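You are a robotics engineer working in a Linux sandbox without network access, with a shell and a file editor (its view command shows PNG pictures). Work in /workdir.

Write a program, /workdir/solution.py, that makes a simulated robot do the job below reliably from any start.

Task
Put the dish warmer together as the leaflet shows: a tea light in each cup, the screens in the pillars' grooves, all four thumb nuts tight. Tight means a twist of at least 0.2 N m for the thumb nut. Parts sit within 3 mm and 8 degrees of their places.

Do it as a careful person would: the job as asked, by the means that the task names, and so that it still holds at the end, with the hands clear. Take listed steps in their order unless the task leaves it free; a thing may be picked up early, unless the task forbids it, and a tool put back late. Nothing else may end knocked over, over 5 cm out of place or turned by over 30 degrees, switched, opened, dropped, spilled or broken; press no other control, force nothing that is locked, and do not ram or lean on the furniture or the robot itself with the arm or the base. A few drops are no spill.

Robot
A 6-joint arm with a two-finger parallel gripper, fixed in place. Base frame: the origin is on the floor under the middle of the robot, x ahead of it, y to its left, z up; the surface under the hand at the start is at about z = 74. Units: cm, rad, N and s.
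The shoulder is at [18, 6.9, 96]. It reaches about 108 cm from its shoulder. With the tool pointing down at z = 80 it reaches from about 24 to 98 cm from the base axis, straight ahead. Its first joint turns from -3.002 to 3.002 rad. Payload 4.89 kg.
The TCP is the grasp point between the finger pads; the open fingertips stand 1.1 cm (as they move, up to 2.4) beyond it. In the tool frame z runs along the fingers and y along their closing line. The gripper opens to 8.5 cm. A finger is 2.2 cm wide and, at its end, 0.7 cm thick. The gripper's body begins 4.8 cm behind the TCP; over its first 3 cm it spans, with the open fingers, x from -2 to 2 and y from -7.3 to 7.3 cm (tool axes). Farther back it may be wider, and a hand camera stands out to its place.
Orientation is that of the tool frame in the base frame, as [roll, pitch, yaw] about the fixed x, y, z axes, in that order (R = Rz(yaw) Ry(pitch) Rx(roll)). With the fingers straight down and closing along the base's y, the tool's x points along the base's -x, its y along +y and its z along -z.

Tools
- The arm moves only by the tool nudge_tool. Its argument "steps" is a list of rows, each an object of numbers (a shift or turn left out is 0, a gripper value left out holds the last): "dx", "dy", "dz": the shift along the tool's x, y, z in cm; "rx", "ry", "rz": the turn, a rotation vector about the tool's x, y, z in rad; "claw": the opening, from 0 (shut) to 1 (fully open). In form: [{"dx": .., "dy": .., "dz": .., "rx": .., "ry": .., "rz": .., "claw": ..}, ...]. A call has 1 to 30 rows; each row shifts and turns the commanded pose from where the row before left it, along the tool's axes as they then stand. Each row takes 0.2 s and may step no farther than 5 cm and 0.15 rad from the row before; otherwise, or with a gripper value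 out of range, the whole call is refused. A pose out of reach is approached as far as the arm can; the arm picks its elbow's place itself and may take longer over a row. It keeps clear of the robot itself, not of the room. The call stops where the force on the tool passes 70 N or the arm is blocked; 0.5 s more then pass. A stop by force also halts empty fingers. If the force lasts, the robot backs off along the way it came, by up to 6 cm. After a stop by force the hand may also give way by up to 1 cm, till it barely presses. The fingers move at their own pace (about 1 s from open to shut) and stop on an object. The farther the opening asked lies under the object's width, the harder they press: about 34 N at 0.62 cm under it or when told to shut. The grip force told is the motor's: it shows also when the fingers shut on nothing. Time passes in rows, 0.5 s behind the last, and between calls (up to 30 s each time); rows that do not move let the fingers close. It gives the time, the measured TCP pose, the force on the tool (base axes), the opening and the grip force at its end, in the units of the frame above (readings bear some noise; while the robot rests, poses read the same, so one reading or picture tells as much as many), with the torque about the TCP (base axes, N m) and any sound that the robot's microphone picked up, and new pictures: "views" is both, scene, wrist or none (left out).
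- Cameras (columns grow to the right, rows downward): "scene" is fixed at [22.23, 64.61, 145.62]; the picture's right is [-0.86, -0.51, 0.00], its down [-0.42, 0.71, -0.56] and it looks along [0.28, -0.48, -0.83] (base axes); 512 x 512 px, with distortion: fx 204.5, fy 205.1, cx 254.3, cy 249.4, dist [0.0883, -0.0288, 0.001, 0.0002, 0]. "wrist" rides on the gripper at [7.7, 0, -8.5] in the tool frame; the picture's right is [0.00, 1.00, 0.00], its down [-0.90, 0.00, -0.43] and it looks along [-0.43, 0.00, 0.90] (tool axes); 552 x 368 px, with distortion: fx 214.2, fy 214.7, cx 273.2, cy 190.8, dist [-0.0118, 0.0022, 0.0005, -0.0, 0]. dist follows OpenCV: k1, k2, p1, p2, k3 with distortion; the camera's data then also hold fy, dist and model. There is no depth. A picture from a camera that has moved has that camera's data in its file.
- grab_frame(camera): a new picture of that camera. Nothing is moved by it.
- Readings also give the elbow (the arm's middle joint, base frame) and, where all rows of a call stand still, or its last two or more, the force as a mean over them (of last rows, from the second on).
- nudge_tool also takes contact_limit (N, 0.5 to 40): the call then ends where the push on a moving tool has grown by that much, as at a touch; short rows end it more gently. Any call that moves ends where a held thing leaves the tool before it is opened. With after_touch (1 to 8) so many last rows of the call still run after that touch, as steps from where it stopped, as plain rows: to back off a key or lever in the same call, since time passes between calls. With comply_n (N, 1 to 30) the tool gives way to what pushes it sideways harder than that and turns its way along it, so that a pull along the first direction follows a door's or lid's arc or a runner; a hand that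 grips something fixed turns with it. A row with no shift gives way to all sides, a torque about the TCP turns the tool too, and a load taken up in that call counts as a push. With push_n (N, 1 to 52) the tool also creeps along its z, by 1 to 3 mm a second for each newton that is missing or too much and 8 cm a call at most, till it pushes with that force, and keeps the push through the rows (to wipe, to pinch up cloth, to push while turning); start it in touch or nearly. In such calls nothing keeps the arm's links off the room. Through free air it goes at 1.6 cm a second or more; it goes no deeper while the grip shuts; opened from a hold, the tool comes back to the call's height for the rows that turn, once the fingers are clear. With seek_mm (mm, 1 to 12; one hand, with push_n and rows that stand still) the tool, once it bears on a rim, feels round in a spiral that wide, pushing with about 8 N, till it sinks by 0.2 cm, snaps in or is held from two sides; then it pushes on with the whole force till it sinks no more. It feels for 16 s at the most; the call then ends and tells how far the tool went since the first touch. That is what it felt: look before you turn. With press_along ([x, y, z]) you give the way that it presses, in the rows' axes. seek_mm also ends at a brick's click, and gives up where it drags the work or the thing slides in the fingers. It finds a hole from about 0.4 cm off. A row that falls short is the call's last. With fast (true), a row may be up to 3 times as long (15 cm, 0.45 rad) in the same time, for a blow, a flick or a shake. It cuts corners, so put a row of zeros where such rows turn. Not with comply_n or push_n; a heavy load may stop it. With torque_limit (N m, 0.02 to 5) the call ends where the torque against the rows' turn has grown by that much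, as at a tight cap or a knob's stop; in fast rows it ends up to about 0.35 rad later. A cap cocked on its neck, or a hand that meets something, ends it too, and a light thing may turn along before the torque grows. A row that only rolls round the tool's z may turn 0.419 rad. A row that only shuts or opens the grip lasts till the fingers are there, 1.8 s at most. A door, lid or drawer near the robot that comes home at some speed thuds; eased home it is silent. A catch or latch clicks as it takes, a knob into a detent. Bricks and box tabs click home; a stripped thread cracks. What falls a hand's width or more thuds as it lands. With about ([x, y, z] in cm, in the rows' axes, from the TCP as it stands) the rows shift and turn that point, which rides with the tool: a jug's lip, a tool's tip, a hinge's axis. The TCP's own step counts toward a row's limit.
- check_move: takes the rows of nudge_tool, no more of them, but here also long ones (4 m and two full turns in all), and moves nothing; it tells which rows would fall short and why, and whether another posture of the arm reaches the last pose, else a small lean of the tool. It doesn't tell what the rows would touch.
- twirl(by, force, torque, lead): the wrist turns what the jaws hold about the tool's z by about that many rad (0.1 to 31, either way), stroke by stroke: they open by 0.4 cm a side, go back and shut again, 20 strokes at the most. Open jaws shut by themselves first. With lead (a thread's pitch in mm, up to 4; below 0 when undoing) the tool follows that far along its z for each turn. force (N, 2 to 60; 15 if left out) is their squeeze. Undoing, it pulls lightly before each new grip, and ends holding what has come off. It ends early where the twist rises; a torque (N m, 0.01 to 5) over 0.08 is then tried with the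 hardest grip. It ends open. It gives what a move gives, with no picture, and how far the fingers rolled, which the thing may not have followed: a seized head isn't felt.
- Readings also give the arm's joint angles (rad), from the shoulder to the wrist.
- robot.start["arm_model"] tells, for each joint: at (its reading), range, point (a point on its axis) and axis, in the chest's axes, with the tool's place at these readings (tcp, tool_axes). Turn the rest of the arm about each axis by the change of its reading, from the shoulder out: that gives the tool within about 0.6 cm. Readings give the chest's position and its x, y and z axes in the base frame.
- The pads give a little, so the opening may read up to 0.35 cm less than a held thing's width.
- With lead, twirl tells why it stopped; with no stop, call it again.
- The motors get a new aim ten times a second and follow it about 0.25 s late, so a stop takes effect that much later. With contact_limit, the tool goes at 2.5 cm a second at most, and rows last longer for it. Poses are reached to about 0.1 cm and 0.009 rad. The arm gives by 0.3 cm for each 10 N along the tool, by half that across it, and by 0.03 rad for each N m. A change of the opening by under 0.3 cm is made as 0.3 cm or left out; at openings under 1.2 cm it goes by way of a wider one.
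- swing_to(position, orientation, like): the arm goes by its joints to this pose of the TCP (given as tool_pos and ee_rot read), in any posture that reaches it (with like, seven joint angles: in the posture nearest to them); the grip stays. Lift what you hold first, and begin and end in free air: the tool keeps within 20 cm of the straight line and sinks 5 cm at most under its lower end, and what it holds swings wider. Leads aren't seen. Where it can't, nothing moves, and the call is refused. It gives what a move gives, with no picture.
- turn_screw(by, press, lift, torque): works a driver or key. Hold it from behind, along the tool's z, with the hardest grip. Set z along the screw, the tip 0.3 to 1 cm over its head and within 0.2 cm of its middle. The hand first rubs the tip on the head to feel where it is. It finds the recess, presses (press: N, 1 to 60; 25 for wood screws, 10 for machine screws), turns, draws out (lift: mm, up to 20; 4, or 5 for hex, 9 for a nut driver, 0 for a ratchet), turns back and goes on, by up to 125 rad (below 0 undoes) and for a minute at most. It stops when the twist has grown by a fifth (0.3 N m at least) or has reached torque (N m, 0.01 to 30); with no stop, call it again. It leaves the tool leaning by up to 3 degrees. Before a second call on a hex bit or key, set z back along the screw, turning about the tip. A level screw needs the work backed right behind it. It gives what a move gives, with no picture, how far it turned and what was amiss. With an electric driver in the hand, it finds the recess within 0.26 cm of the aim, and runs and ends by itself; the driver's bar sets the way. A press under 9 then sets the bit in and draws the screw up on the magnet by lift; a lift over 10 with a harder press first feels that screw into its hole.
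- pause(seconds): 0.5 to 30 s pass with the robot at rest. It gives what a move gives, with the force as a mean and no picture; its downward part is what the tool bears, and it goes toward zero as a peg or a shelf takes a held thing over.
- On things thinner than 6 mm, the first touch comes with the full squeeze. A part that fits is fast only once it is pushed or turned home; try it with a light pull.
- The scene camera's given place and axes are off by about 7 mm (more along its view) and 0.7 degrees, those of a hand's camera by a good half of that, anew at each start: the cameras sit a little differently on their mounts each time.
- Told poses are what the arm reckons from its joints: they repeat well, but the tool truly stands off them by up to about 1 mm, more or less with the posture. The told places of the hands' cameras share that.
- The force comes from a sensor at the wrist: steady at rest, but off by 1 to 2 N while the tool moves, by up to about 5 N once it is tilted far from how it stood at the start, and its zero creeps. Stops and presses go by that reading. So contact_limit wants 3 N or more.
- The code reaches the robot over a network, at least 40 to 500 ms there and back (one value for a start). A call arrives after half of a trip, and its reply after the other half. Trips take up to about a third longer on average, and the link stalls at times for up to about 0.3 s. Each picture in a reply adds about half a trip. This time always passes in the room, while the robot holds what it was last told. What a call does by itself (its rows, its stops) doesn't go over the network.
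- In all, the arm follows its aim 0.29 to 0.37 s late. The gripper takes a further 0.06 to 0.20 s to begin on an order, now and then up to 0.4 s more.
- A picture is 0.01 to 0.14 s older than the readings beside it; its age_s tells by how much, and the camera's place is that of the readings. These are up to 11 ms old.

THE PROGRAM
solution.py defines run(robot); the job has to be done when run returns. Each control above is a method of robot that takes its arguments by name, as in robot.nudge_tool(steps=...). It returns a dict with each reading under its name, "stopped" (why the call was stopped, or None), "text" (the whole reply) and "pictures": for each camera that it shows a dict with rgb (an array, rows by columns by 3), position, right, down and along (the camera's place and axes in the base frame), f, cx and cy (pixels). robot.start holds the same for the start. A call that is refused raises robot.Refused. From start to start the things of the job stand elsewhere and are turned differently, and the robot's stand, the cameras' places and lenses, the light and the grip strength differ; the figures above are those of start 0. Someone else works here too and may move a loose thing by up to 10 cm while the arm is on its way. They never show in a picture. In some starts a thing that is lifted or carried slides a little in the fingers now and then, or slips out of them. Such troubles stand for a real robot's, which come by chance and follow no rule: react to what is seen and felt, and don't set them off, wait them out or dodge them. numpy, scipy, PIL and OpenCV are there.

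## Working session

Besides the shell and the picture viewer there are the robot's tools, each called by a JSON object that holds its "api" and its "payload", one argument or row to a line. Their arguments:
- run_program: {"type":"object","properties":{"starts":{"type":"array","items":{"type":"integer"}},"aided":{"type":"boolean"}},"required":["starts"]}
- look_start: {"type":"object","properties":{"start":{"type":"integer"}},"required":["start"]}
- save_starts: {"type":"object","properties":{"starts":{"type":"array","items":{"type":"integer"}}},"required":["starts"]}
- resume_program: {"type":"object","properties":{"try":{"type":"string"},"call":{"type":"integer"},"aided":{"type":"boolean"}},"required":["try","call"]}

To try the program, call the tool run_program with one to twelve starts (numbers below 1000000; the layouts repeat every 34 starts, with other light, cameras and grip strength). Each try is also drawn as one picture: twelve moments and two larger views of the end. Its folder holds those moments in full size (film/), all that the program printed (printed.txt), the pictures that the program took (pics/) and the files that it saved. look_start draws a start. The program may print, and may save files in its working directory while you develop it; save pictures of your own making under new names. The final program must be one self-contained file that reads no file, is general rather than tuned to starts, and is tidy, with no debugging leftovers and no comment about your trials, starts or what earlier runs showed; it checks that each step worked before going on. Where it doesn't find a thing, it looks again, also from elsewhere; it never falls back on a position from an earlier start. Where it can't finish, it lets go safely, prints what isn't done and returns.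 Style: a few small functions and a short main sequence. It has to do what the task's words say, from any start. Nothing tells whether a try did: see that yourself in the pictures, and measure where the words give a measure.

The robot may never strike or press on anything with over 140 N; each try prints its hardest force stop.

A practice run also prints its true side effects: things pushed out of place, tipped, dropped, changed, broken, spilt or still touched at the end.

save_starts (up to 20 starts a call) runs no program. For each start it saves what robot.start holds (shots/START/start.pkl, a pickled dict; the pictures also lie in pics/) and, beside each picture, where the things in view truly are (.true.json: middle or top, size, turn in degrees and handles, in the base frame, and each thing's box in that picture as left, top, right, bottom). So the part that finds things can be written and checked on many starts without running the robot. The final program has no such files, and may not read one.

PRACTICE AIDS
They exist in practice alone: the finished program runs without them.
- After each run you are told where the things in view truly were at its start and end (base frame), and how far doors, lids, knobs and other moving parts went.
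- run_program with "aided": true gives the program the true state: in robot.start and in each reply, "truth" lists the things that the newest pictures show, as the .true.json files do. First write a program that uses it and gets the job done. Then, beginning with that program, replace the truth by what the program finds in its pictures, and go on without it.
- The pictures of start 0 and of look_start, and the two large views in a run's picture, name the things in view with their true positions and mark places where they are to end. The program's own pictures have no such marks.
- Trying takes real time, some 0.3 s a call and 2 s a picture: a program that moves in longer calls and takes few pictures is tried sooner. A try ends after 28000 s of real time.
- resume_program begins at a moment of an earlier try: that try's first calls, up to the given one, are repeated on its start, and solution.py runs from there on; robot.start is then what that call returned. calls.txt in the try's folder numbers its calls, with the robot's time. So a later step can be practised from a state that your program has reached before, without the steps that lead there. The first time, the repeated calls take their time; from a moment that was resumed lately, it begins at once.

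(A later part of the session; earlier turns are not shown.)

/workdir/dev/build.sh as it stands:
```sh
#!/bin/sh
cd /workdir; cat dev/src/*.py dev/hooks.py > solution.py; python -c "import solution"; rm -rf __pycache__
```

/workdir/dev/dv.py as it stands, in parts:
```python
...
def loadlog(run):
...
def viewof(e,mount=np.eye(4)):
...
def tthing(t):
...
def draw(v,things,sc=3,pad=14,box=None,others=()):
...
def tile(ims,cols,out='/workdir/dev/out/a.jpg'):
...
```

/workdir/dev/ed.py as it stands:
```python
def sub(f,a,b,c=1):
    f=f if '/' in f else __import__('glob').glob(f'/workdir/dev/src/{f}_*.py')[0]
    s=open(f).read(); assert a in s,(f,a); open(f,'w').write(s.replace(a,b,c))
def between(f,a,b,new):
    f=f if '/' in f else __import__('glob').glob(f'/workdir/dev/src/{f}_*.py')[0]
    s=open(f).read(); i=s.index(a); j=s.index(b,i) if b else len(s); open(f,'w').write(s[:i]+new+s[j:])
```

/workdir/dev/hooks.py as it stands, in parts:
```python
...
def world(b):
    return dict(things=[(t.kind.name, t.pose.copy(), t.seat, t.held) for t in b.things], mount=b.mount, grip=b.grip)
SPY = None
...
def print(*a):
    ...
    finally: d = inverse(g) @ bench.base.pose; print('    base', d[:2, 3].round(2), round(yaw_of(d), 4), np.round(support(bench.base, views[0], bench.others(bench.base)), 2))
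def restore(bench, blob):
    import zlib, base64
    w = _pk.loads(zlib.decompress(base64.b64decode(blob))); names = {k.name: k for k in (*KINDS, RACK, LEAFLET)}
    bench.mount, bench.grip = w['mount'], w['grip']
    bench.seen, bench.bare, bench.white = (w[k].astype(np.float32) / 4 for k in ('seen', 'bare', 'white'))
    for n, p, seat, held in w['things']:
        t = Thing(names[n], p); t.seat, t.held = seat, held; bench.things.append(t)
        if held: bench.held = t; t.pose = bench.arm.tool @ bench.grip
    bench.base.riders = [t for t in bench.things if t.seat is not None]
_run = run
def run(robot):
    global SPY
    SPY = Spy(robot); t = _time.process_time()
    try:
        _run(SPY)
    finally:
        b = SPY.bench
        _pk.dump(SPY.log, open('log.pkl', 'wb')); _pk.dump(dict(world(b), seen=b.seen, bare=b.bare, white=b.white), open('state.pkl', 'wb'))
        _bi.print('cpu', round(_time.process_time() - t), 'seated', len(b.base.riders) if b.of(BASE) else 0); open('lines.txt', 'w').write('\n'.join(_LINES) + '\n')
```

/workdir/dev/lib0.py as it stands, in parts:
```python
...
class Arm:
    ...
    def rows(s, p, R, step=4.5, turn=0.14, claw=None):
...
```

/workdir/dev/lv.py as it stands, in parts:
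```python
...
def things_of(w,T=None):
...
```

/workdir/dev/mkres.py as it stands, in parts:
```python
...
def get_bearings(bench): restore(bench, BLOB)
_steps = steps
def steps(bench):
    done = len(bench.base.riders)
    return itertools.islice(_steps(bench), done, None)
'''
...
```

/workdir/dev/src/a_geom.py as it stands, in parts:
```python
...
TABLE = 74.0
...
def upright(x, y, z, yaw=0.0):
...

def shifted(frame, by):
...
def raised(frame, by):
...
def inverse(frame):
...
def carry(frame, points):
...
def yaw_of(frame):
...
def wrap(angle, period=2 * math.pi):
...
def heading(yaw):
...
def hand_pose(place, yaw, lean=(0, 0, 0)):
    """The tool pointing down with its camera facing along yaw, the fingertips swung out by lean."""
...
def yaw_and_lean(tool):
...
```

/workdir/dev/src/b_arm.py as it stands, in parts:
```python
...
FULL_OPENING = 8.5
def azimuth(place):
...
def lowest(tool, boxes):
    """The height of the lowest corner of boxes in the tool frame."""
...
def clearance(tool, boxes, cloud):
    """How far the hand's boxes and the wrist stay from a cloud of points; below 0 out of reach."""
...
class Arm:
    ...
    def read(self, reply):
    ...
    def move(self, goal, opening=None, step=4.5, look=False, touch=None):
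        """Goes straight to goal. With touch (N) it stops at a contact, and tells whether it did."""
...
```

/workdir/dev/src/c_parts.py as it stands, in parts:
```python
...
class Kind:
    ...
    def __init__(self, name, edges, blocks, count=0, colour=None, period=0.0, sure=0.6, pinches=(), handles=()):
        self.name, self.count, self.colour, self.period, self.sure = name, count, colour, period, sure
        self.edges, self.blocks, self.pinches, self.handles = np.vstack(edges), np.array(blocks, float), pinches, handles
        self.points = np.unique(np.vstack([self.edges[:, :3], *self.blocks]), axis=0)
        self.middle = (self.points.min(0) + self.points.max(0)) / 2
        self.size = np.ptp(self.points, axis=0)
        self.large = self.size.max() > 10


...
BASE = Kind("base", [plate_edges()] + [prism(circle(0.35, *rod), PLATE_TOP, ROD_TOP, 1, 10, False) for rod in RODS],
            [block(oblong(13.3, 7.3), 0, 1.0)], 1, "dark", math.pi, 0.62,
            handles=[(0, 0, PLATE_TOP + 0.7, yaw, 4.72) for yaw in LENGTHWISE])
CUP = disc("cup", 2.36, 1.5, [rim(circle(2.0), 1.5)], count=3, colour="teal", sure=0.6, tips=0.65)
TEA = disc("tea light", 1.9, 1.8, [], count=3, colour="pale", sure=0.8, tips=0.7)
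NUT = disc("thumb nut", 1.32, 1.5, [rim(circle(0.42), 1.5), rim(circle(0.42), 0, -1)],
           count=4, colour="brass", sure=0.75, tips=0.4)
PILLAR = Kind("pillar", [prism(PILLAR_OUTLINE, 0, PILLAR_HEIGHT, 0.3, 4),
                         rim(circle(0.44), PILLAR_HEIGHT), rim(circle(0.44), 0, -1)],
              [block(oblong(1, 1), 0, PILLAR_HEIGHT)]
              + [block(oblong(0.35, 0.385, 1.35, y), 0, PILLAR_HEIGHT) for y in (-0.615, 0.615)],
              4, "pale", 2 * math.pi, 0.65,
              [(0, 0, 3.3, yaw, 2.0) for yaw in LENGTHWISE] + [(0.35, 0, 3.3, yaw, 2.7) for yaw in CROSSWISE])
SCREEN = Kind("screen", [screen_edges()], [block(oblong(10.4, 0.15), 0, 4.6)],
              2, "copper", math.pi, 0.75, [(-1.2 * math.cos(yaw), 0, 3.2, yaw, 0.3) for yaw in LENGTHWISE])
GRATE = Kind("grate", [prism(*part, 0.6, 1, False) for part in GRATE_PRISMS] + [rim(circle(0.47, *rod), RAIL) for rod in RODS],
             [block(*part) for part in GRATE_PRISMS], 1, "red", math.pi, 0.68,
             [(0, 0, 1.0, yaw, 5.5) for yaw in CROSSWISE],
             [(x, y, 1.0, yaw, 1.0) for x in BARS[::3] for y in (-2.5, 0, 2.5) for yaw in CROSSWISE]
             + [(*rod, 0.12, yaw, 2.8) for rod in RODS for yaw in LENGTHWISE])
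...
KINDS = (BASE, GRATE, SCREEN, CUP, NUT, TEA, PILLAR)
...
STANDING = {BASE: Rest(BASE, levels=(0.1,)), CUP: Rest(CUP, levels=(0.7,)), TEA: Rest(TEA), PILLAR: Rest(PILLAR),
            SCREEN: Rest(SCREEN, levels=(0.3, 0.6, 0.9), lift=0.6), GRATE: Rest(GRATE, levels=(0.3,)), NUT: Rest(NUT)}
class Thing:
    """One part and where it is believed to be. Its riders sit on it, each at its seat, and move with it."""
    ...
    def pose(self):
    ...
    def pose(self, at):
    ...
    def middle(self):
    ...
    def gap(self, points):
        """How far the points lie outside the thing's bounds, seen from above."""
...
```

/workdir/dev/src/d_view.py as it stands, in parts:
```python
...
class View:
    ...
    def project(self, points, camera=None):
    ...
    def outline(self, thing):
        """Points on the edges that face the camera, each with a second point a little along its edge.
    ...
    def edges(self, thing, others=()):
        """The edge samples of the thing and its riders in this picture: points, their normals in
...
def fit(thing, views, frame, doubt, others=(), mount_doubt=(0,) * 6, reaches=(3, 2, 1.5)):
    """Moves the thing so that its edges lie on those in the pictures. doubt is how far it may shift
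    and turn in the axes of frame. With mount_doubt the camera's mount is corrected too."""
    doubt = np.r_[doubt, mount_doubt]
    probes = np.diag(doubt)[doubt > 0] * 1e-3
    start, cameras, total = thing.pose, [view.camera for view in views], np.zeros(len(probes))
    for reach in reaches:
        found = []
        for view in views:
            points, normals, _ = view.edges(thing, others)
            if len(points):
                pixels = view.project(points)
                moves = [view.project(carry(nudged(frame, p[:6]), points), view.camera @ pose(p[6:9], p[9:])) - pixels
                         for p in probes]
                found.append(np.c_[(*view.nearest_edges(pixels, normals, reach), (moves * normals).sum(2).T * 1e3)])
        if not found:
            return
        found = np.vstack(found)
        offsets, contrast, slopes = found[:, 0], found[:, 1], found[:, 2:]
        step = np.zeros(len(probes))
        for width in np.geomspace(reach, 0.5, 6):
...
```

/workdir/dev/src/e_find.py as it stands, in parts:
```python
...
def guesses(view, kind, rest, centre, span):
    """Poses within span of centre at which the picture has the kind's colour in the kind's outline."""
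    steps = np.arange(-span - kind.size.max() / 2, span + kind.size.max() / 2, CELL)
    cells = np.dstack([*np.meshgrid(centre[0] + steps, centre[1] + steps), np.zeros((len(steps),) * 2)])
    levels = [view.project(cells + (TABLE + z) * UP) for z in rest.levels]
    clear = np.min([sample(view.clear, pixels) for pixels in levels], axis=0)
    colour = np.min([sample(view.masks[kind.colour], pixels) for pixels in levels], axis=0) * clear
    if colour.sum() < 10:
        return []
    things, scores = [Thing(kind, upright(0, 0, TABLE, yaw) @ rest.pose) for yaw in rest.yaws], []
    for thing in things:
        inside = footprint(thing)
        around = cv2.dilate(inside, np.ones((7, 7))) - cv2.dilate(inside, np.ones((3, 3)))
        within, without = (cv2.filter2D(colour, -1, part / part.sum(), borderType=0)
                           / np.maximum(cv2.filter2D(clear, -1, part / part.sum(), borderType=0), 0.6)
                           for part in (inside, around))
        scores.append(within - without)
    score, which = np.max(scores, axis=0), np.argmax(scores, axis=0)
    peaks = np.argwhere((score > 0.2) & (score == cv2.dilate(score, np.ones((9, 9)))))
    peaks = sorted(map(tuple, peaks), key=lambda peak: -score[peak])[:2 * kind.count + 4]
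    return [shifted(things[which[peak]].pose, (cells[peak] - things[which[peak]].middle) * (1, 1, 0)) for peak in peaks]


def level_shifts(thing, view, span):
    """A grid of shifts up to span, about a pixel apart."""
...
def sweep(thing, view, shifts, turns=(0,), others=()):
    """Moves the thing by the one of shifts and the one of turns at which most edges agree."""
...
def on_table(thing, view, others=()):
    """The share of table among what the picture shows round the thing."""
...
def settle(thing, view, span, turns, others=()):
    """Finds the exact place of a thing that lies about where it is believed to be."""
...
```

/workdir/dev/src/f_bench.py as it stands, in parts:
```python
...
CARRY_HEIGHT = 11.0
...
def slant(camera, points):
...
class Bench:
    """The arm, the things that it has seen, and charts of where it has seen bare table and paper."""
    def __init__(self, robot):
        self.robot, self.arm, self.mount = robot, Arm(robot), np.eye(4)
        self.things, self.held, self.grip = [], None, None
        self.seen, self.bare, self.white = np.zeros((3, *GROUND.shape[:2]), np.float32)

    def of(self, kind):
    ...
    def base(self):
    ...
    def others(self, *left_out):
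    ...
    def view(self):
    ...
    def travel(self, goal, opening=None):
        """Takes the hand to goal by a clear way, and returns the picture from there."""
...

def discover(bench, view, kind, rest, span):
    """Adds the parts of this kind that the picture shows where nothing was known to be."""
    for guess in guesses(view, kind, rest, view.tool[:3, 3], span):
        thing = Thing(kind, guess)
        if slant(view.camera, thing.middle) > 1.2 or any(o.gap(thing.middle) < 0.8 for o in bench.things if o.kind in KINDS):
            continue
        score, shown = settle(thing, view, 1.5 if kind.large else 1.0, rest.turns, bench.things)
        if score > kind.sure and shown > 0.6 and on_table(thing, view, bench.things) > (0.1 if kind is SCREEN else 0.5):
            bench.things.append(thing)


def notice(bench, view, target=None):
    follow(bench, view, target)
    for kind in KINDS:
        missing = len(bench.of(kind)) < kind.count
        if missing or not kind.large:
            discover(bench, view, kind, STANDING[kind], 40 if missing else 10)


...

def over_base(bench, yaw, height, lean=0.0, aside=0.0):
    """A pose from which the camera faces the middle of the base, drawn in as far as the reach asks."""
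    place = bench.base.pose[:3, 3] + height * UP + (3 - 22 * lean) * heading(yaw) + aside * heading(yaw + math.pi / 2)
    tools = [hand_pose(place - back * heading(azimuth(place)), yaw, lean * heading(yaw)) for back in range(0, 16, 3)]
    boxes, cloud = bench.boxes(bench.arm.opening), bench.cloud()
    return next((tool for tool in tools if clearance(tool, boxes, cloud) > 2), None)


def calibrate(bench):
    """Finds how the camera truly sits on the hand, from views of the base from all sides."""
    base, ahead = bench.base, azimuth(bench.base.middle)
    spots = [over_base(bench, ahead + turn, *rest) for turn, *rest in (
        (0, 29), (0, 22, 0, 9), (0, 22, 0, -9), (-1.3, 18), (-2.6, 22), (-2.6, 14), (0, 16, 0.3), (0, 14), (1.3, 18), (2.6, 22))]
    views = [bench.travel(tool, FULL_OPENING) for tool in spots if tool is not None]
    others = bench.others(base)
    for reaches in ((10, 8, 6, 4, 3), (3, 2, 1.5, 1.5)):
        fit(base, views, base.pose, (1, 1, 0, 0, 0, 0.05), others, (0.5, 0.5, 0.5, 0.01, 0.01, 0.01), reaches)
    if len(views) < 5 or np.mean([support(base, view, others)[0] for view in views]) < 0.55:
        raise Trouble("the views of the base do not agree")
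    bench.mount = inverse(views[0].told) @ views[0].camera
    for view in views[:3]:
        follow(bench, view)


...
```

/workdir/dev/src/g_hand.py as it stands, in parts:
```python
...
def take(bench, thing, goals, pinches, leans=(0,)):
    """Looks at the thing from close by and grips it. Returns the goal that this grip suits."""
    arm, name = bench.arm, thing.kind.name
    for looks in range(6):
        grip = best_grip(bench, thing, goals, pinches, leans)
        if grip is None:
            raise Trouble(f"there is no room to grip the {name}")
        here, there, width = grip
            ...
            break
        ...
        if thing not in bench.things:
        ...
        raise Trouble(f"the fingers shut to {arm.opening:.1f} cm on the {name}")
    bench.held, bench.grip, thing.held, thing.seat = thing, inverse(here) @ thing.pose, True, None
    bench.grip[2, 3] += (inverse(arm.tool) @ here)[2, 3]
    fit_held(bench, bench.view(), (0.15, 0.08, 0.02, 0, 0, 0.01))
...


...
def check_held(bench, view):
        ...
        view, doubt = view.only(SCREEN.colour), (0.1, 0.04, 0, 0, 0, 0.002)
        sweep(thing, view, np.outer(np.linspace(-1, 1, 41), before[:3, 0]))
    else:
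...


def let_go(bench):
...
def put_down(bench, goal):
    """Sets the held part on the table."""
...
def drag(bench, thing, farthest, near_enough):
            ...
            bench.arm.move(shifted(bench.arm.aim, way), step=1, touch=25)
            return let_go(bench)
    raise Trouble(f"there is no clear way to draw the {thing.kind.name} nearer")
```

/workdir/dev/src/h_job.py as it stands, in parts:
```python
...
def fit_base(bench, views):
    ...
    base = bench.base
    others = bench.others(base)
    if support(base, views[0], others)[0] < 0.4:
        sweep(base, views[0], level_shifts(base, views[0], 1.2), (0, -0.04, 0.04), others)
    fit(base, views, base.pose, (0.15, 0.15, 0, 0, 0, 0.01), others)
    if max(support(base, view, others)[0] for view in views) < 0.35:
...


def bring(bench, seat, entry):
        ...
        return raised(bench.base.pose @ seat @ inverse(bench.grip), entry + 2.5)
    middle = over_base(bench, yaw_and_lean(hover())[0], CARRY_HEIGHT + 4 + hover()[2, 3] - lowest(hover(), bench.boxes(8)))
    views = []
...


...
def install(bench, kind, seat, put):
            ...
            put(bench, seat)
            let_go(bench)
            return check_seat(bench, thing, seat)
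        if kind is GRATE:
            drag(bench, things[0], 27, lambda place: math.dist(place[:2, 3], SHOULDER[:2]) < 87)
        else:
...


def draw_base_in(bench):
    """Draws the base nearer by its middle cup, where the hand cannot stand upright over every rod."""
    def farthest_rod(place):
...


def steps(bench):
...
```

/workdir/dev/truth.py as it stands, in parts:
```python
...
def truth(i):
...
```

View /workdir/dev/out/b.jpg

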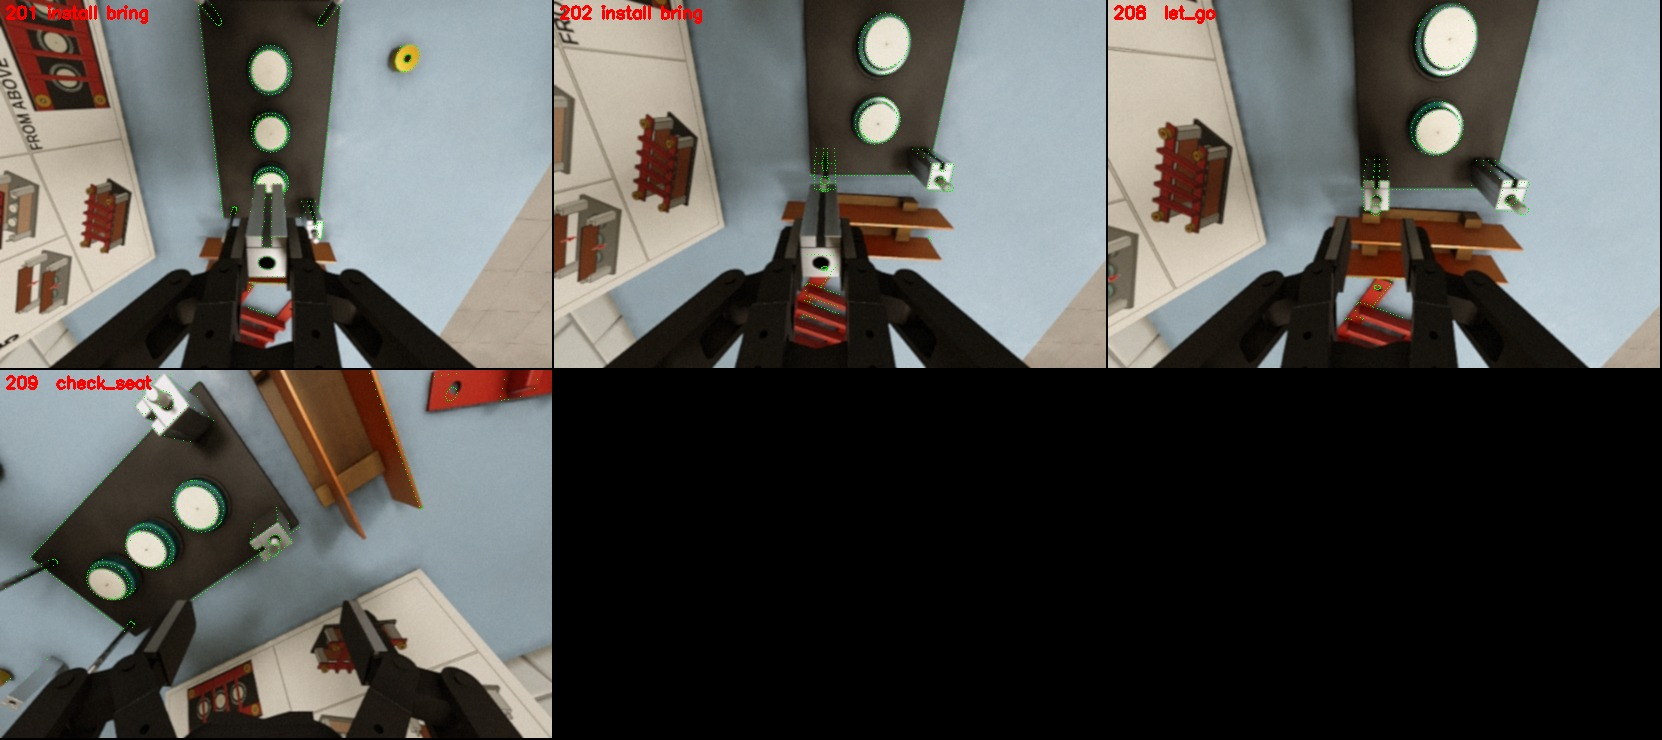

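View /workdir/dev/out/a.jpg

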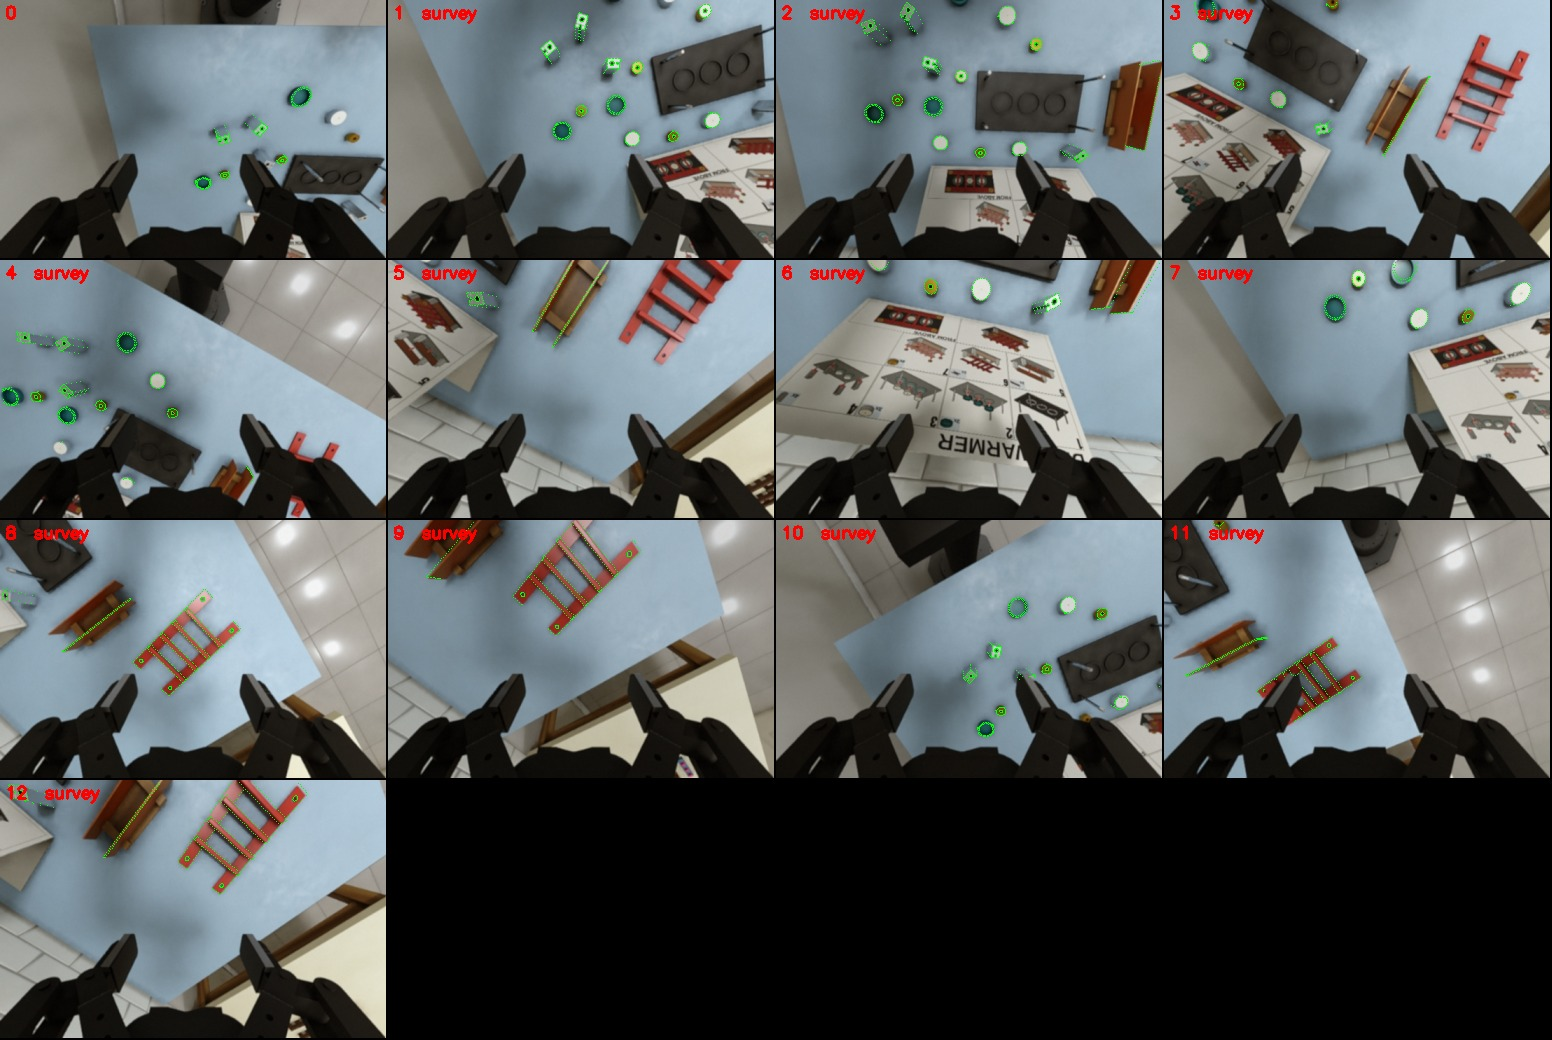

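```bash
cd /workdir; cat > dev/k5.py <<'E'
exec(open('/workdir/dev/lv.py').read().split("if __name__")[0])
run=sys.argv[1]; kind={k.name:k for k in KINDS}[sys.argv[2]]
L=loadlog(run); P=[e for e in L if 'png' in e]; ims=[]
for e in P:
    if e['n'] not in map(int,sys.argv[3:]): continue
    w=e.get('world',dict(things=[],mount=np.eye(4))); v=viewof(e,w['mount']); T=[t for t in things_of(w,v.tool) if t.kind is not kind]; rest=STANDING[kind]
    found=[]
    for g in guesses(v,kind,rest,v.tool[:3,3],40):
        t=Thing(kind,g); m=t.middle.copy(); sl=slant(v.camera,t.middle); near=min([o.gap(t.middle) for o in T]+[9])
        s=settle(t,v,1.5 if kind.large else 1,rest.turns,T); print(e['n'],m.round(1),round(yaw_of(g),2),'->',t.middle.round(1),round(yaw_of(t.pose),2),'slant',round(sl,2),'near',round(near,1),np.round(s,2),round(on_table(t,v,T),2)); found.append((s[0],t))
    if found: ims.append(draw(v,[max(found,key=lambda f:f[0])[1]],sc=3))
    ims.append(cv2.cvtColor(np.uint8(v.masks[kind.colour]*255),cv2.COLOR_GRAY2BGR))
tile(ims,2)
E
python dev/k5.py 020_start0 base 1 2 3; cp dev/out/a.jpg dev/out/b.jpg; python dev/k5.py 020_start0 grate 3 5
```

```text
1 [62.6 15.5 78.6] 1.52 -> [62.5 15.4 78.6] 1.54 slant 0.94 near 9 [0.59 0.78] 0.98
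1 [62.6 20.9 78.6] 1.52 -> [62.6 18.7 78.6] 1.54 slant 1.09 near 9 [0.14 0.49] 0.79
1 [56.6 21.5 78.6] 3.12 -> [56.7 21.5 78.6] 3.11 slant 1.11 near 9 [0.47 0.4 ] 0.77
1 [67.1 21.2 78.6] 0.0 -> [66.7 21.2 78.6] -0.03 slant 1.12 near 9 [0.42 0.83] 0.64
1 [66.2  9.2 78.6] 0.0 -> [66.4  9.9 78.6] -0.04 slant 0.78 near 9 [0.23 1.  ] 0.63
1 [66.5  9.2 78.6] 0.0 -> [66.4 10.  78.6] -0.04 slant 0.78 near 9 [0.23 1.  ] 0.63
2 [62.6 15.8 78.6] 1.52 -> [62.5 15.6 78.6] 1.53 slant 0.44 near 9 [0.51 1.  ] 1.0
2 [69.2 21.2 78.6] 3.12 -> [68.8 21.1 78.6] 3.09 slant 0.62 near 6.4 [0.36 0.7 ] 0.68
2 [57.2 21.5 78.6] 0.0 -> [56.7 21.7 78.6] -0.03 slant 0.62 near 8.0 [0.25 1.  ] 0.84
2 [57.5 21.5 78.6] 0.0 -> [57.3 20.8 78.6] 0.06 slant 0.62 near 8.3 [0.18 1.  ] 0.8
2 [57.8 21.5 78.6] 0.0 -> [57.2 20.8 78.6] 0.05 slant 0.62 near 8.5 [0.18 1.  ] 0.81
2 [58.1 21.5 78.6] 0.0 -> [56.7 21.7 78.6] -0.03 slant 0.62 near 8.8 [0.25 1.  ] 0.84
3 [62.8 15.8 78.6] 1.52 -> [62.9 16.3 78.6] 1.53 slant 0.46 near 9 [0.49 0.88] 1.0
3 [56.2 10.7 78.6] 3.12 -> [56.5 10.6 78.6] 3.1 slant 0.66 near 7.4 [0.55 0.42] 0.74
3 [63.4 24.8 78.6] 1.52 -> [63.5 25.6 78.6] 1.5 slant 0.22 near 9 [0.19 1.  ] 0.63
3 [103.9   7.1  78.6] 2.56 -> [103.    6.5  78.6] 2.6 slant 1.25 near 9 [0.47 0.64] 0.0
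3 [57.1 21.8 78.6] 0.0 -> [57.8 20.4 78.6] 0.12 slant 0.39 near 7.9 [0.27 0.53] 0.75
3 [63.4 29.6 78.6] 1.52 -> [63.2 30.4 78.6] 1.57 slant 0.11 near 9 [0.15 0.86] 0.63
3 [49.9 59.6 75.2] 0.16 -> [50.2 60.  75.2] 0.16 slant 0.84 near 9 [0.63 1.  ] 0.99
3 [36.4 57.5 75.2] 0.16 -> [36.8 57.7 75.2] 0.17 slant 1.02 near 9 [0.21 0.79] 0.81
3 [40.9 58.4 75.2] 0.16 -> [41.3 58.5 75.2] 0.16 slant 0.95 near 9 [0.28 0.96] 0.85
3 [45.4 59.  75.2] 0.16 -> [45.8 59.2 75.2] 0.16 slant 0.89 near 9 [0.38 1.  ] 0.9
3 [38.8 58.1 75.2] 0.16 -> [37.6 57.8 75.2] 0.17 slant 0.99 near 9 [0.21 0.82] 0.68
3 [32.5 56.9 75.2] 0.16 -> [32.2 57.  75.2] 0.16 slant 1.09 near 9 [0.1  0.61] 0.77
5 [45.7 59.1 75.2] 0.16 -> [45.9 59.3 75.2] 0.17 slant 0.68 near 9 [0.52 0.57] 0.86
5 [50.2 59.7 75.2] 0.16 -> [50.3 60.1 75.2] 0.17 slant 0.59 near 9 [0.57 0.75] 1.0
5 [54.4 60.6 75.2] 0.16 -> [54.8 60.8 75.2] 0.16 slant 0.53 near 9 [0.39 0.92] 0.98
5 [41.2 58.5 75.2] 0.16 -> [41.4 58.6 75.2] 0.16 slant 0.78 near 9 [0.53 0.4 ] 0.76
5 [52.3 60.3 75.2] 0.16 -> [51.1 60.2 75.2] 0.17 slant 0.56 near 9 [0.46 0.78] 0.87
5 [51.7 49.5 75.2] 0.16 -> [52.  49.3 75.2] 0.16 slant 0.43 near 6.0 [0.22 0.5 ] 0.74
```

View /workdir/dev/out/b.jpg

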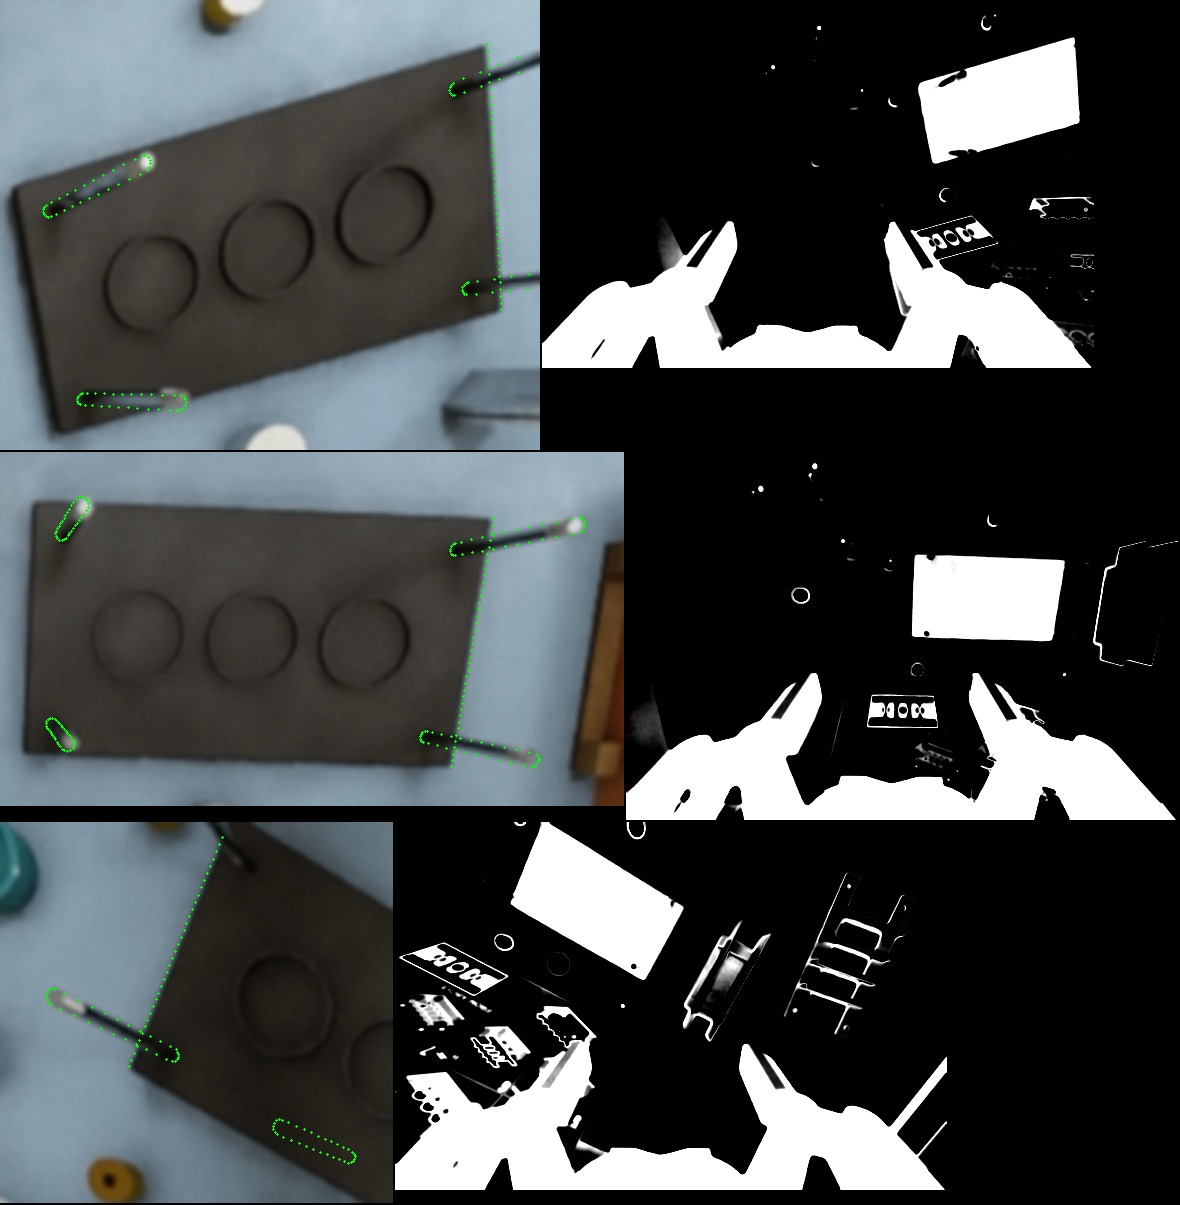

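```bash
cd /workdir; cat dev/k2.py; cat dev/truth.py
```

```text
exec(open('/workdir/dev/dv.py').read())
import os
R=[]
def err(t,T):
    c=[u for u in T if u.kind is t.kind]
    if not c: return 99,0
    u=min(c,key=lambda u:math.dist(u.middle,t.middle))
    return math.dist(u.middle,t.middle),(wrap(yaw_of(t.pose)-yaw_of(u.pose),t.kind.period) if t.kind.period else 0)
t0=time.time(); nv=0
for run in sys.argv[1:]:
    L=[e for e in loadlog(run) if 'png' in e]; f=f'dev/mount_{run[4:]}.npy'
    T={}
    for e in L:
        for t in e['truth']: T[t['name'],round(t['centre'][0]),round(t['centre'][1])]=t
    T=[tthing(t) for t in T.values()]
    if not os.path.exists(f):
        V=[viewof(e) for e in L]; b=[t for t in T if t.kind is BASE][0]
        fit(b,V,b.pose.copy(),(0,)*6,(),(.5,.5,.5,.01,.01,.01),(9,6,4,2,1.5,1.5)); np.save(f,inverse(V[0].told)@V[0].camera)
    m=np.load(f)
    for e in L:
        v=viewof(e,m); nv+=1; got=set()
        for k in KINDS:
            for g in guesses(v,k,STANDING[k],v.tool[:3,3],40):
                t=Thing(k,g); s,sh=settle(t,v,1.0 if k.size.max()<7 else 1.5,STANDING[k].turns); d,a=err(t,T)
                R.append((k.name,run,e['n'],d<1 and abs(a)<.2,s,sh,on_table(t,v),d,a,t.middle,math.dist(t.middle[:2],v.camera[:2,3])/(v.camera[2,3]-74)))
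                if R[-1][3]: got.add(id(min([u for u in T if u.kind is k],key=lambda u:math.dist(u.middle,t.middle))))
        for u in T:
            if id(u) not in got:
                s,sh=support(u,v,[o for o in T if o is not u])
                ob=math.dist(u.middle[:2],v.camera[:2,3])/(v.camera[2,3]-74)
                if sh>.8 and ob<1: print('missed',run,e['n'],u.kind.name,u.middle,v.project(u.middle),round(s,2),round(ob,2))
print('s/view',(time.time()-t0)/nv)
pickle.dump(R,open('dev/out/R.pkl','wb'))
for k in KINDS:
    for ok in (True,False):
        r=np.array([x[4:9] for x in R if x[0]==k.name and x[3]==ok and x[5]>.7 and x[10]<1]).reshape(-1,5)
        if len(r): print(k.name,ok,len(r),'sup',np.percentile(r[:,0],[0,10,50,90,100]).round(2),'tab',np.percentile(r[:,2],[0,10,50,90,100]).round(2),*(('err',np.percentile(r[:,3],[50,90]).round(2),np.percentile(abs(r[:,4]),[50,90]).round(3)) if ok else ('onTable sup',np.sort(r[r[:,2]>.5,0])[-5:].round(2))))
import json,numpy as np
def truth(i):
    t={}
    for c in ('scene','wrist'):
        for o in json.load(open(f'/workdir/shots/{i%34}/pics/000_{c}.true.json'))['things']:
            t[(o['name'],tuple(o['centre']))]=o
    return list(t.values())
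```

```bash
cd /workdir; cat > dev/k6.py <<'E'
exec(open('/workdir/dev/dv.py').read())
sys.path.insert(0,'/workdir/dev'); from truth import truth
def likeness(thing, view):
    inside = np.zeros(view.clear.shape, np.uint8)
    for box in thing.kind.blocks:
        corners = view.project(carry(thing.pose, list(itertools.product(*box.T))))
        cv2.fillConvexPoly(inside, cv2.convexHull(corners.round().astype(np.int32)), 1)
    around = cv2.dilate(inside, np.ones((13, 13))) - cv2.dilate(inside, np.ones((5, 5)))
    within, without = ((view.masks[thing.kind.colour] * view.clear * part).sum() / ((view.clear * part).sum() + 1) for part in (inside, around))
    return within - without
R=[]
for run in sys.argv[1:]:
    L=[e for e in loadlog(run) if 'png' in e and (run.startswith('007') or e['n']==0 or 'survey' in e['stack'] and 'get_bearings' in e['stack'])][:9]
    T=[tthing(t) for t in truth(int(run.split('start')[1]))]
    for e in L:
        v=viewof(e)
        for k in (BASE,GRATE,SCREEN):
            for g in guesses(v,k,STANDING[k],v.tool[:3,3],40):
                t=Thing(k,g)
                if slant(v.camera,t.middle)>1.2: continue
                s,sh=settle(t,v,1.5,STANDING[k].turns)
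                if sh<0.6: continue
                u=min([u for u in T if u.kind is k],key=lambda u:math.dist(u.middle,t.middle))
                ok=math.dist(u.middle,t.middle)<1.8 and abs(wrap(yaw_of(t.pose)-yaw_of(u.pose),math.pi))<.15
                R.append((k.name,ok,s,likeness(t,v),on_table(t,v),sh,run,e['n'],math.dist(u.middle,t.middle)))
for k in ('base','grate','screen'):
    for ok in (True,False):
        r=[x for x in R if x[0]==k and x[1]==ok and x[4]>(0.1 if k=='screen' else 0.5)]; a=np.array([x[2:4] for x in r]); q=[0,5,25,50,75,95,100]
        print(k,ok,len(r),'sup',np.percentile(a[:,0],q).round(2),'like',np.percentile(a[:,1],q).round(2),'mean',np.percentile(a.mean(1),q).round(2))
        for x in sorted(r,key=lambda x:(x[2]+x[3])*(1 if ok else -1))[:4]: print('    ',np.round(x[2:6],2),x[6:8],round(x[8],1))
E
python dev/k6.py 007_start{0,1,8,2,5,13,14,24} 020_start{0,1,3,4} 014_start{2,5}
```

```text
Traceback (most recent call last):
  File "/workdir/dev/k6.py", line 13, in <module>
    L=[e for e in loadlog(run) if 'png' in e and (run.startswith('007') or e['n']==0 or 'survey' in e['stack'] and 'get_bearings' in e['stack'])][:9]
                                                                                                    ~^^^^^^^^^
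KeyError: 'stack'
```

```bash
cd /workdir; sed -i "s/'survey' in e\['stack'\] and 'get_bearings' in e\['stack'\]/e['n']<10/" dev/k6.py; python dev/k6.py 007_start{0,1,8,2,5,13,14,24} 020_start{0,1,3,4} 014_start{2,5}
```

```text
base True 63 sup [0.46 0.49 0.55 0.61 0.73 0.84 0.87] like [0.71 0.88 0.93 0.95 0.97 0.99 0.99] mean [0.61 0.7  0.74 0.79 0.84 0.9  0.93]
     [0.51 0.71 0.97 1.  ] ('007_start1', 8) 1.1
     [0.49 0.88 0.85 0.94] ('007_start5', 4) 0.8
     [0.49 0.91 0.91 0.65] ('014_start5', 5) 1.0
     [0.46 0.94 0.92 1.  ] ('007_start14', 5) 0.4
base False 153 sup [0.04 0.14 0.24 0.29 0.36 0.46 0.62] like [0.2  0.26 0.31 0.38 0.42 0.47 0.87] mean [0.12 0.23 0.29 0.33 0.37 0.44 0.75]
     [0.62 0.87 0.92 0.73] ('007_start1', 6) 1.8
     [0.4  0.72 0.72 0.65] ('020_start3', 2) 2.4
     [0.28 0.67 0.72 0.81] ('020_start3', 1) 2.8
     [0.46 0.46 0.78 0.73] ('007_start8', 7) 8.5
grate True 30 sup [0.35 0.42 0.58 0.68 0.76 0.85 0.87] like [0.28 0.4  0.6  0.73 0.76 0.85 0.87] mean [0.4  0.44 0.65 0.69 0.75 0.82 0.84]
     [0.35 0.46 0.98 1.  ] ('007_start0', 7) 1.0
     [0.38 0.51 1.   1.  ] ('020_start0', 8) 1.0
     [0.61 0.28 0.98 0.89] ('007_start0', 6) 0.4
     [0.46 0.45 0.87 0.78] ('020_start0', 5) 1.2
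grate False 129 sup [0.1  0.2  0.29 0.36 0.45 0.54 0.69] like [0.12 0.16 0.29 0.39 0.52 0.62 0.7 ] mean [0.13 0.2  0.3  0.38 0.47 0.57 0.7 ]
     [0.69 0.7  0.78 0.72] ('014_start2', 6) 4.6
     [0.58 0.69 0.85 0.7 ] ('007_start5', 6) 4.6
     [0.52 0.69 0.85 0.89] ('020_start1', 7) 4.9
     [0.53 0.65 0.88 0.88] ('020_start1', 3) 4.3
screen True 120 sup [0.38 0.45 0.58 0.7  0.78 0.91 0.98] like [0.22 0.27 0.38 0.48 0.52 0.58 0.64] mean [0.38 0.43 0.5  0.57 0.63 0.73 0.79]
     [0.38 0.37 0.98 0.8 ] ('020_start4', 1) 1.7
     [0.57 0.22 0.47 0.82] ('007_start8', 4) 1.3
     [0.46 0.34 0.48 1.  ] ('020_start4', 8) 0.5
     [0.38 0.44 0.89 1.  ] ('020_start3', 1) 1.5
screen False 120 sup [0.1  0.2  0.32 0.42 0.54 0.74 0.82] like [-0.24 -0.11  0.12  0.27  0.33  0.44  0.54] mean [0.01 0.06 0.21 0.36 0.44 0.53 0.59]
     [0.77 0.41 0.54 0.87] ('020_start1', 3) 2.4
     [0.82 0.35 0.27 0.62] ('007_start5', 6) 7.3
     [0.81 0.31 0.53 0.71] ('007_start2', 6) 2.0
     [0.81 0.3  0.57 0.69] ('007_start5', 6) 2.8
```

```bash
cd /workdir; python - <<'E'
import sys; sys.path.insert(0,'dev')
from ed import *
sub('e','''    """Poses within span of centre at which the picture has the kind's colour in the kind's outline."""''','''    """Poses within span of centre at which the picture has the kind's colour in the kind's outline,
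    each with how well it does, the best first."""''')
sub('e','''    return [shifted(things[which[peak]].pose, (cells[peak] - things[which[peak]].middle) * (1, 1, 0)) for peak in peaks]''',
'''    return [(shifted(things[which[peak]].pose, (cells[peak] - things[which[peak]].middle) * (1, 1, 0)), score[peak])
            for peak in peaks]''')
s=open('dev/k6.py').read()
s=s.replace("            for g in guesses(v,k,STANDING[k],v.tool[:3,3],40):\n                t=Thing(k,g)\n","            tried=[]\n            for g,gs in guesses(v,k,STANDING[k],v.tool[:3,3],40):\n                t=Thing(k,g)\n                if any(o.gap(t.middle)<0.8 for o in tried): continue\n                tried.append(t)\n").replace("s,likeness(t,v),","s,gs,").replace("if sh<0.6","if sh<0.7")
open('dev/k6.py','w').write(s)
E
python dev/k6.py 007_start{0,1,8,2,5,13,14,24} 020_start{0,1,3,4} 014_start{2,5}
```

```text
base True 57 sup [0.46 0.49 0.54 0.6  0.72 0.83 0.87] like [0.86 0.91 0.94 0.95 0.96 0.98 0.99] mean [0.7  0.71 0.74 0.78 0.83 0.9  0.92]
     [0.49 0.92 0.85 0.94] ('007_start5', 4) 0.8
     [0.46 0.95 0.92 1.  ] ('007_start14', 5) 0.4
     [0.48 0.94 1.   1.  ] ('007_start0', 4) 0.4
     [0.49 0.93 1.   0.88] ('020_start0', 3) 0.4
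base False 2 sup [0.17 0.19 0.28 0.4  0.51 0.6  0.62] like [0.26 0.29 0.41 0.56 0.71 0.83 0.86] mean [0.22 0.24 0.35 0.48 0.61 0.71 0.74]
     [0.62 0.86 0.92 0.73] ('007_start1', 6) 1.8
     [0.17 0.26 0.76 0.78] ('020_start0', 8) 16.1
grate True 21 sup [0.52 0.55 0.63 0.68 0.78 0.84 0.85] like [0.36 0.55 0.75 0.8  0.81 0.84 0.85] mean [0.49 0.6  0.69 0.73 0.79 0.82 0.83]
     [0.63 0.36 0.99 1.  ] ('020_start0', 3) 0.5
     [0.66 0.55 0.98 1.  ] ('007_start0', 7) 0.3
     [0.55 0.81 0.97 0.99] ('007_start14', 6) 0.7
     [0.52 0.84 0.94 0.99] ('020_start1', 7) 1.1
grate False 6 sup [0.15 0.16 0.2  0.2  0.2  0.25 0.27] like [0.21 0.21 0.23 0.29 0.3  0.33 0.33] mean [0.18 0.19 0.22 0.25 0.26 0.27 0.28]
     [0.27 0.29 0.68 1.  ] ('014_start2', 8) 10.7
     [0.2  0.33 0.56 0.99] ('007_start1', 7) 12.0
     [0.2  0.31 0.94 1.  ] ('020_start3', 5) 10.3
     [0.2  0.3  0.65 0.88] ('020_start1', 8) 9.7
screen True 57 sup [0.38 0.48 0.61 0.72 0.79 0.88 0.92] like [0.23 0.26 0.33 0.41 0.5  0.56 0.61] mean [0.4  0.42 0.49 0.55 0.63 0.69 0.75]
     [0.57 0.23 0.47 0.82] ('007_start8', 4) 1.3
     [0.38 0.42 0.29 1.  ] ('014_start2', 8) 0.5
     [0.49 0.35 0.74 1.  ] ('020_start3', 8) 1.5
     [0.46 0.39 0.48 1.  ] ('020_start4', 8) 0.5
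screen False 63 sup [0.1  0.21 0.33 0.43 0.51 0.74 0.82] like [0.2  0.23 0.27 0.33 0.37 0.44 0.49] mean [0.19 0.23 0.31 0.38 0.43 0.58 0.63]
     [0.81 0.45 0.53 0.71] ('007_start2', 6) 2.0
     [0.77 0.49 0.54 0.87] ('020_start1', 3) 2.4
     [0.74 0.44 0.53 0.92] ('007_start13', 6) 1.8
     [0.72 0.44 0.31 0.74] ('007_start1', 6) 2.4
```

```bash
cd /workdir; python - <<'E'
import sys; sys.path.insert(0,'dev')
from ed import *
between('f','def discover(','def notice','''def discover(bench, view, kind, rest, span):
    """Adds the parts of this kind that the picture shows where nothing was known to be."""
    tried = []
    for guess, likeness in guesses(view, kind, rest, view.tool[:3, 3], span):
        thing, known = Thing(kind, guess), [other for other in bench.things if other.kind in KINDS]
        if slant(view.camera, thing.middle) > 1.2 or any(other.gap(thing.middle) < 0.8 for other in known + tried):
            continue
        tried += [thing] * kind.large
        score, shown = settle(thing, view, 1.5 if kind.large else 1.0, rest.turns, bench.things)
        if (score > kind.sure or kind.large and likeness > 0.68) and shown > 0.65:
            if on_table(thing, view, bench.things) > (0.1 if kind is SCREEN else 0.5):
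                bench.things.append(thing)


''')
sub('c',"self.large = self.size.max() > 10","self.large = bool(self.size.max() > 10)")
sub('f','''    others = bench.others(base)
    for reaches''','''    others = bench.others(base)
    for view in views[:1]:
        sweep(base, view, level_shifts(base, view, 2.5), (0, -0.04, 0.04), others)
    for reaches''')
sub('e','''        points, normals, _ = view.edges(thing, others)
        if len(points):
            doubled''','''        points, normals, _ = view.edges(thing, others)
        if len(points):
            points, normals = (rows[::len(points) // 200 + 1] for rows in (points, normals))
            doubled''')
sub('g',"np.linspace(-1, 1, 41)","np.linspace(-5, 5, 201)")
sub('g','''            return let_go(bench)
''','''            let_go(bench)
            thing.pose = upright(*thing.pose[:2, 3], TABLE, yaw_of(thing.pose))
            return
''')
sub('g','''    bench.held, bench.grip, thing.held, thing.seat = thing, inverse(here) @ thing.pose, True, None
''','''    bench.held, bench.grip, bench.origin, thing.held = thing, inverse(here) @ thing.pose, thing.pose, True
''')
sub('f',"self.things, self.held, self.grip = [], None, None","self.things, self.held, self.grip, self.origin = [], None, None, None")
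between('h','def run(robot):',None,'''def recover(bench, trouble):
    """Frees the hand after a trouble, and looks where things are now."""
    arm, thing = bench.arm, bench.held
    if thing and "left the tool" in str(trouble):
        bench.things.remove(thing)
        bench.held = None
        bench.robot.pause(seconds=3)
    if bench.held:
        arm.move(raised(arm.aim, max(0.5, TABLE + CARRY_HEIGHT - lowest(arm.aim, bench.boxes(arm.opening)))))
        put_down(bench, bench.origin)
    else:
        let_go(bench)
    notice(bench, bench.travel(over(bench, arm.aim[:3, 3], yaw_and_lean(arm.aim)[0], 22), FULL_OPENING))


def persist(bench, action, *details):
    trouble = None
    for _ in range(4):
        try:
            if trouble:
                recover(bench, trouble)
            return action(bench, *details)
        except Trouble as error:
            trouble = error
            print(f"Trouble: {error}.")
    raise trouble


def run(robot):
    bench = Bench(robot)
    try:
        get_bearings(bench)
        for step in steps(bench):
            persist(bench, *step)
    except Trouble as trouble:
        print("gave up", trouble)
''')
s=open('dev/src/h_job.py').read()
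import re
s=re.sub(r'yield (CUP|TEA|PILLAR|SCREEN|GRATE|NUT),',r'yield install, \1,',s).replace("    draw_base_in(bench)\n    for","    yield draw_base_in,\n    for")
open('dev/src/h_job.py','w').write(s)
between('f','def over_base','def calibrate','''def over(bench, place, yaw, height, lean=0.0, aside=0.0):
    """A pose from which the camera faces a place on the table, drawn in as far as the reach asks."""
    place = (*place[:2], TABLE + height) + (3 - 22 * lean) * heading(yaw) + aside * heading(yaw + math.pi / 2)
    tools = [hand_pose(place - back * heading(azimuth(place)), yaw, lean * heading(yaw)) for back in range(0, 25, 3)]
    boxes, cloud = bench.boxes(bench.arm.opening), bench.cloud()
    return next((tool for tool in tools if clearance(tool, boxes, cloud) > 2), None)


''')
sub('f',"over_base(bench, ahead + turn, *rest)","over(bench, base.middle, ahead + turn, *rest)")
sub('h',"over_base(bench, yaw_and","over(bench, bench.base.middle, yaw_and")
sub('dev/hooks.py','''def restore(bench''','''_recover = recover
def recover(bench, trouble):
    thing = bench.held; at = bench.arm.tool[:3, 3].copy(); st = SPY.log[-1]['stack']
    try: _recover(bench, trouble)
    finally:
        if 'left the tool' in str(trouble):
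            nm = {'cup': 'candle cup', 'pillar': 'grooved pillar', 'screen': 'wind screen', 'grate': 'top grate', 'base': 'warmer base'}.get(thing.kind.name, thing.kind.name)
            known = [t.middle for t in bench.of(thing.kind)]
            T = sorted([t for t in SPY.truth if t['name'] == nm], key=lambda t: math.dist(t['centre'][:2], at[:2]))[:2]
            print('DROP', nm, st[-4:], 'tool', at.round(1), 'from', bench.origin[:2, 3].round(1), 'on base', carry(inverse(bench.base.pose), at).round(1), [(t['centre'], t['tilt']) for t in T])
def restore(bench''')
sub('dev/mkres.py','''    return itertools.islice(_steps(bench), done, None)''','''    return itertools.islice(_steps(bench), done + (done > 6), None)''')
sub('dev/hooks.py',"mount=b.mount, grip=b.grip)","mount=b.mount, grip=b.grip, origin=b.origin)")
sub('dev/hooks.py',"bench.mount, bench.grip = w['mount'], w['grip']","bench.mount, bench.grip, bench.origin = w['mount'], w['grip'], w.get('origin')")
E
sh dev/build.sh
```

```text
(no output)
```

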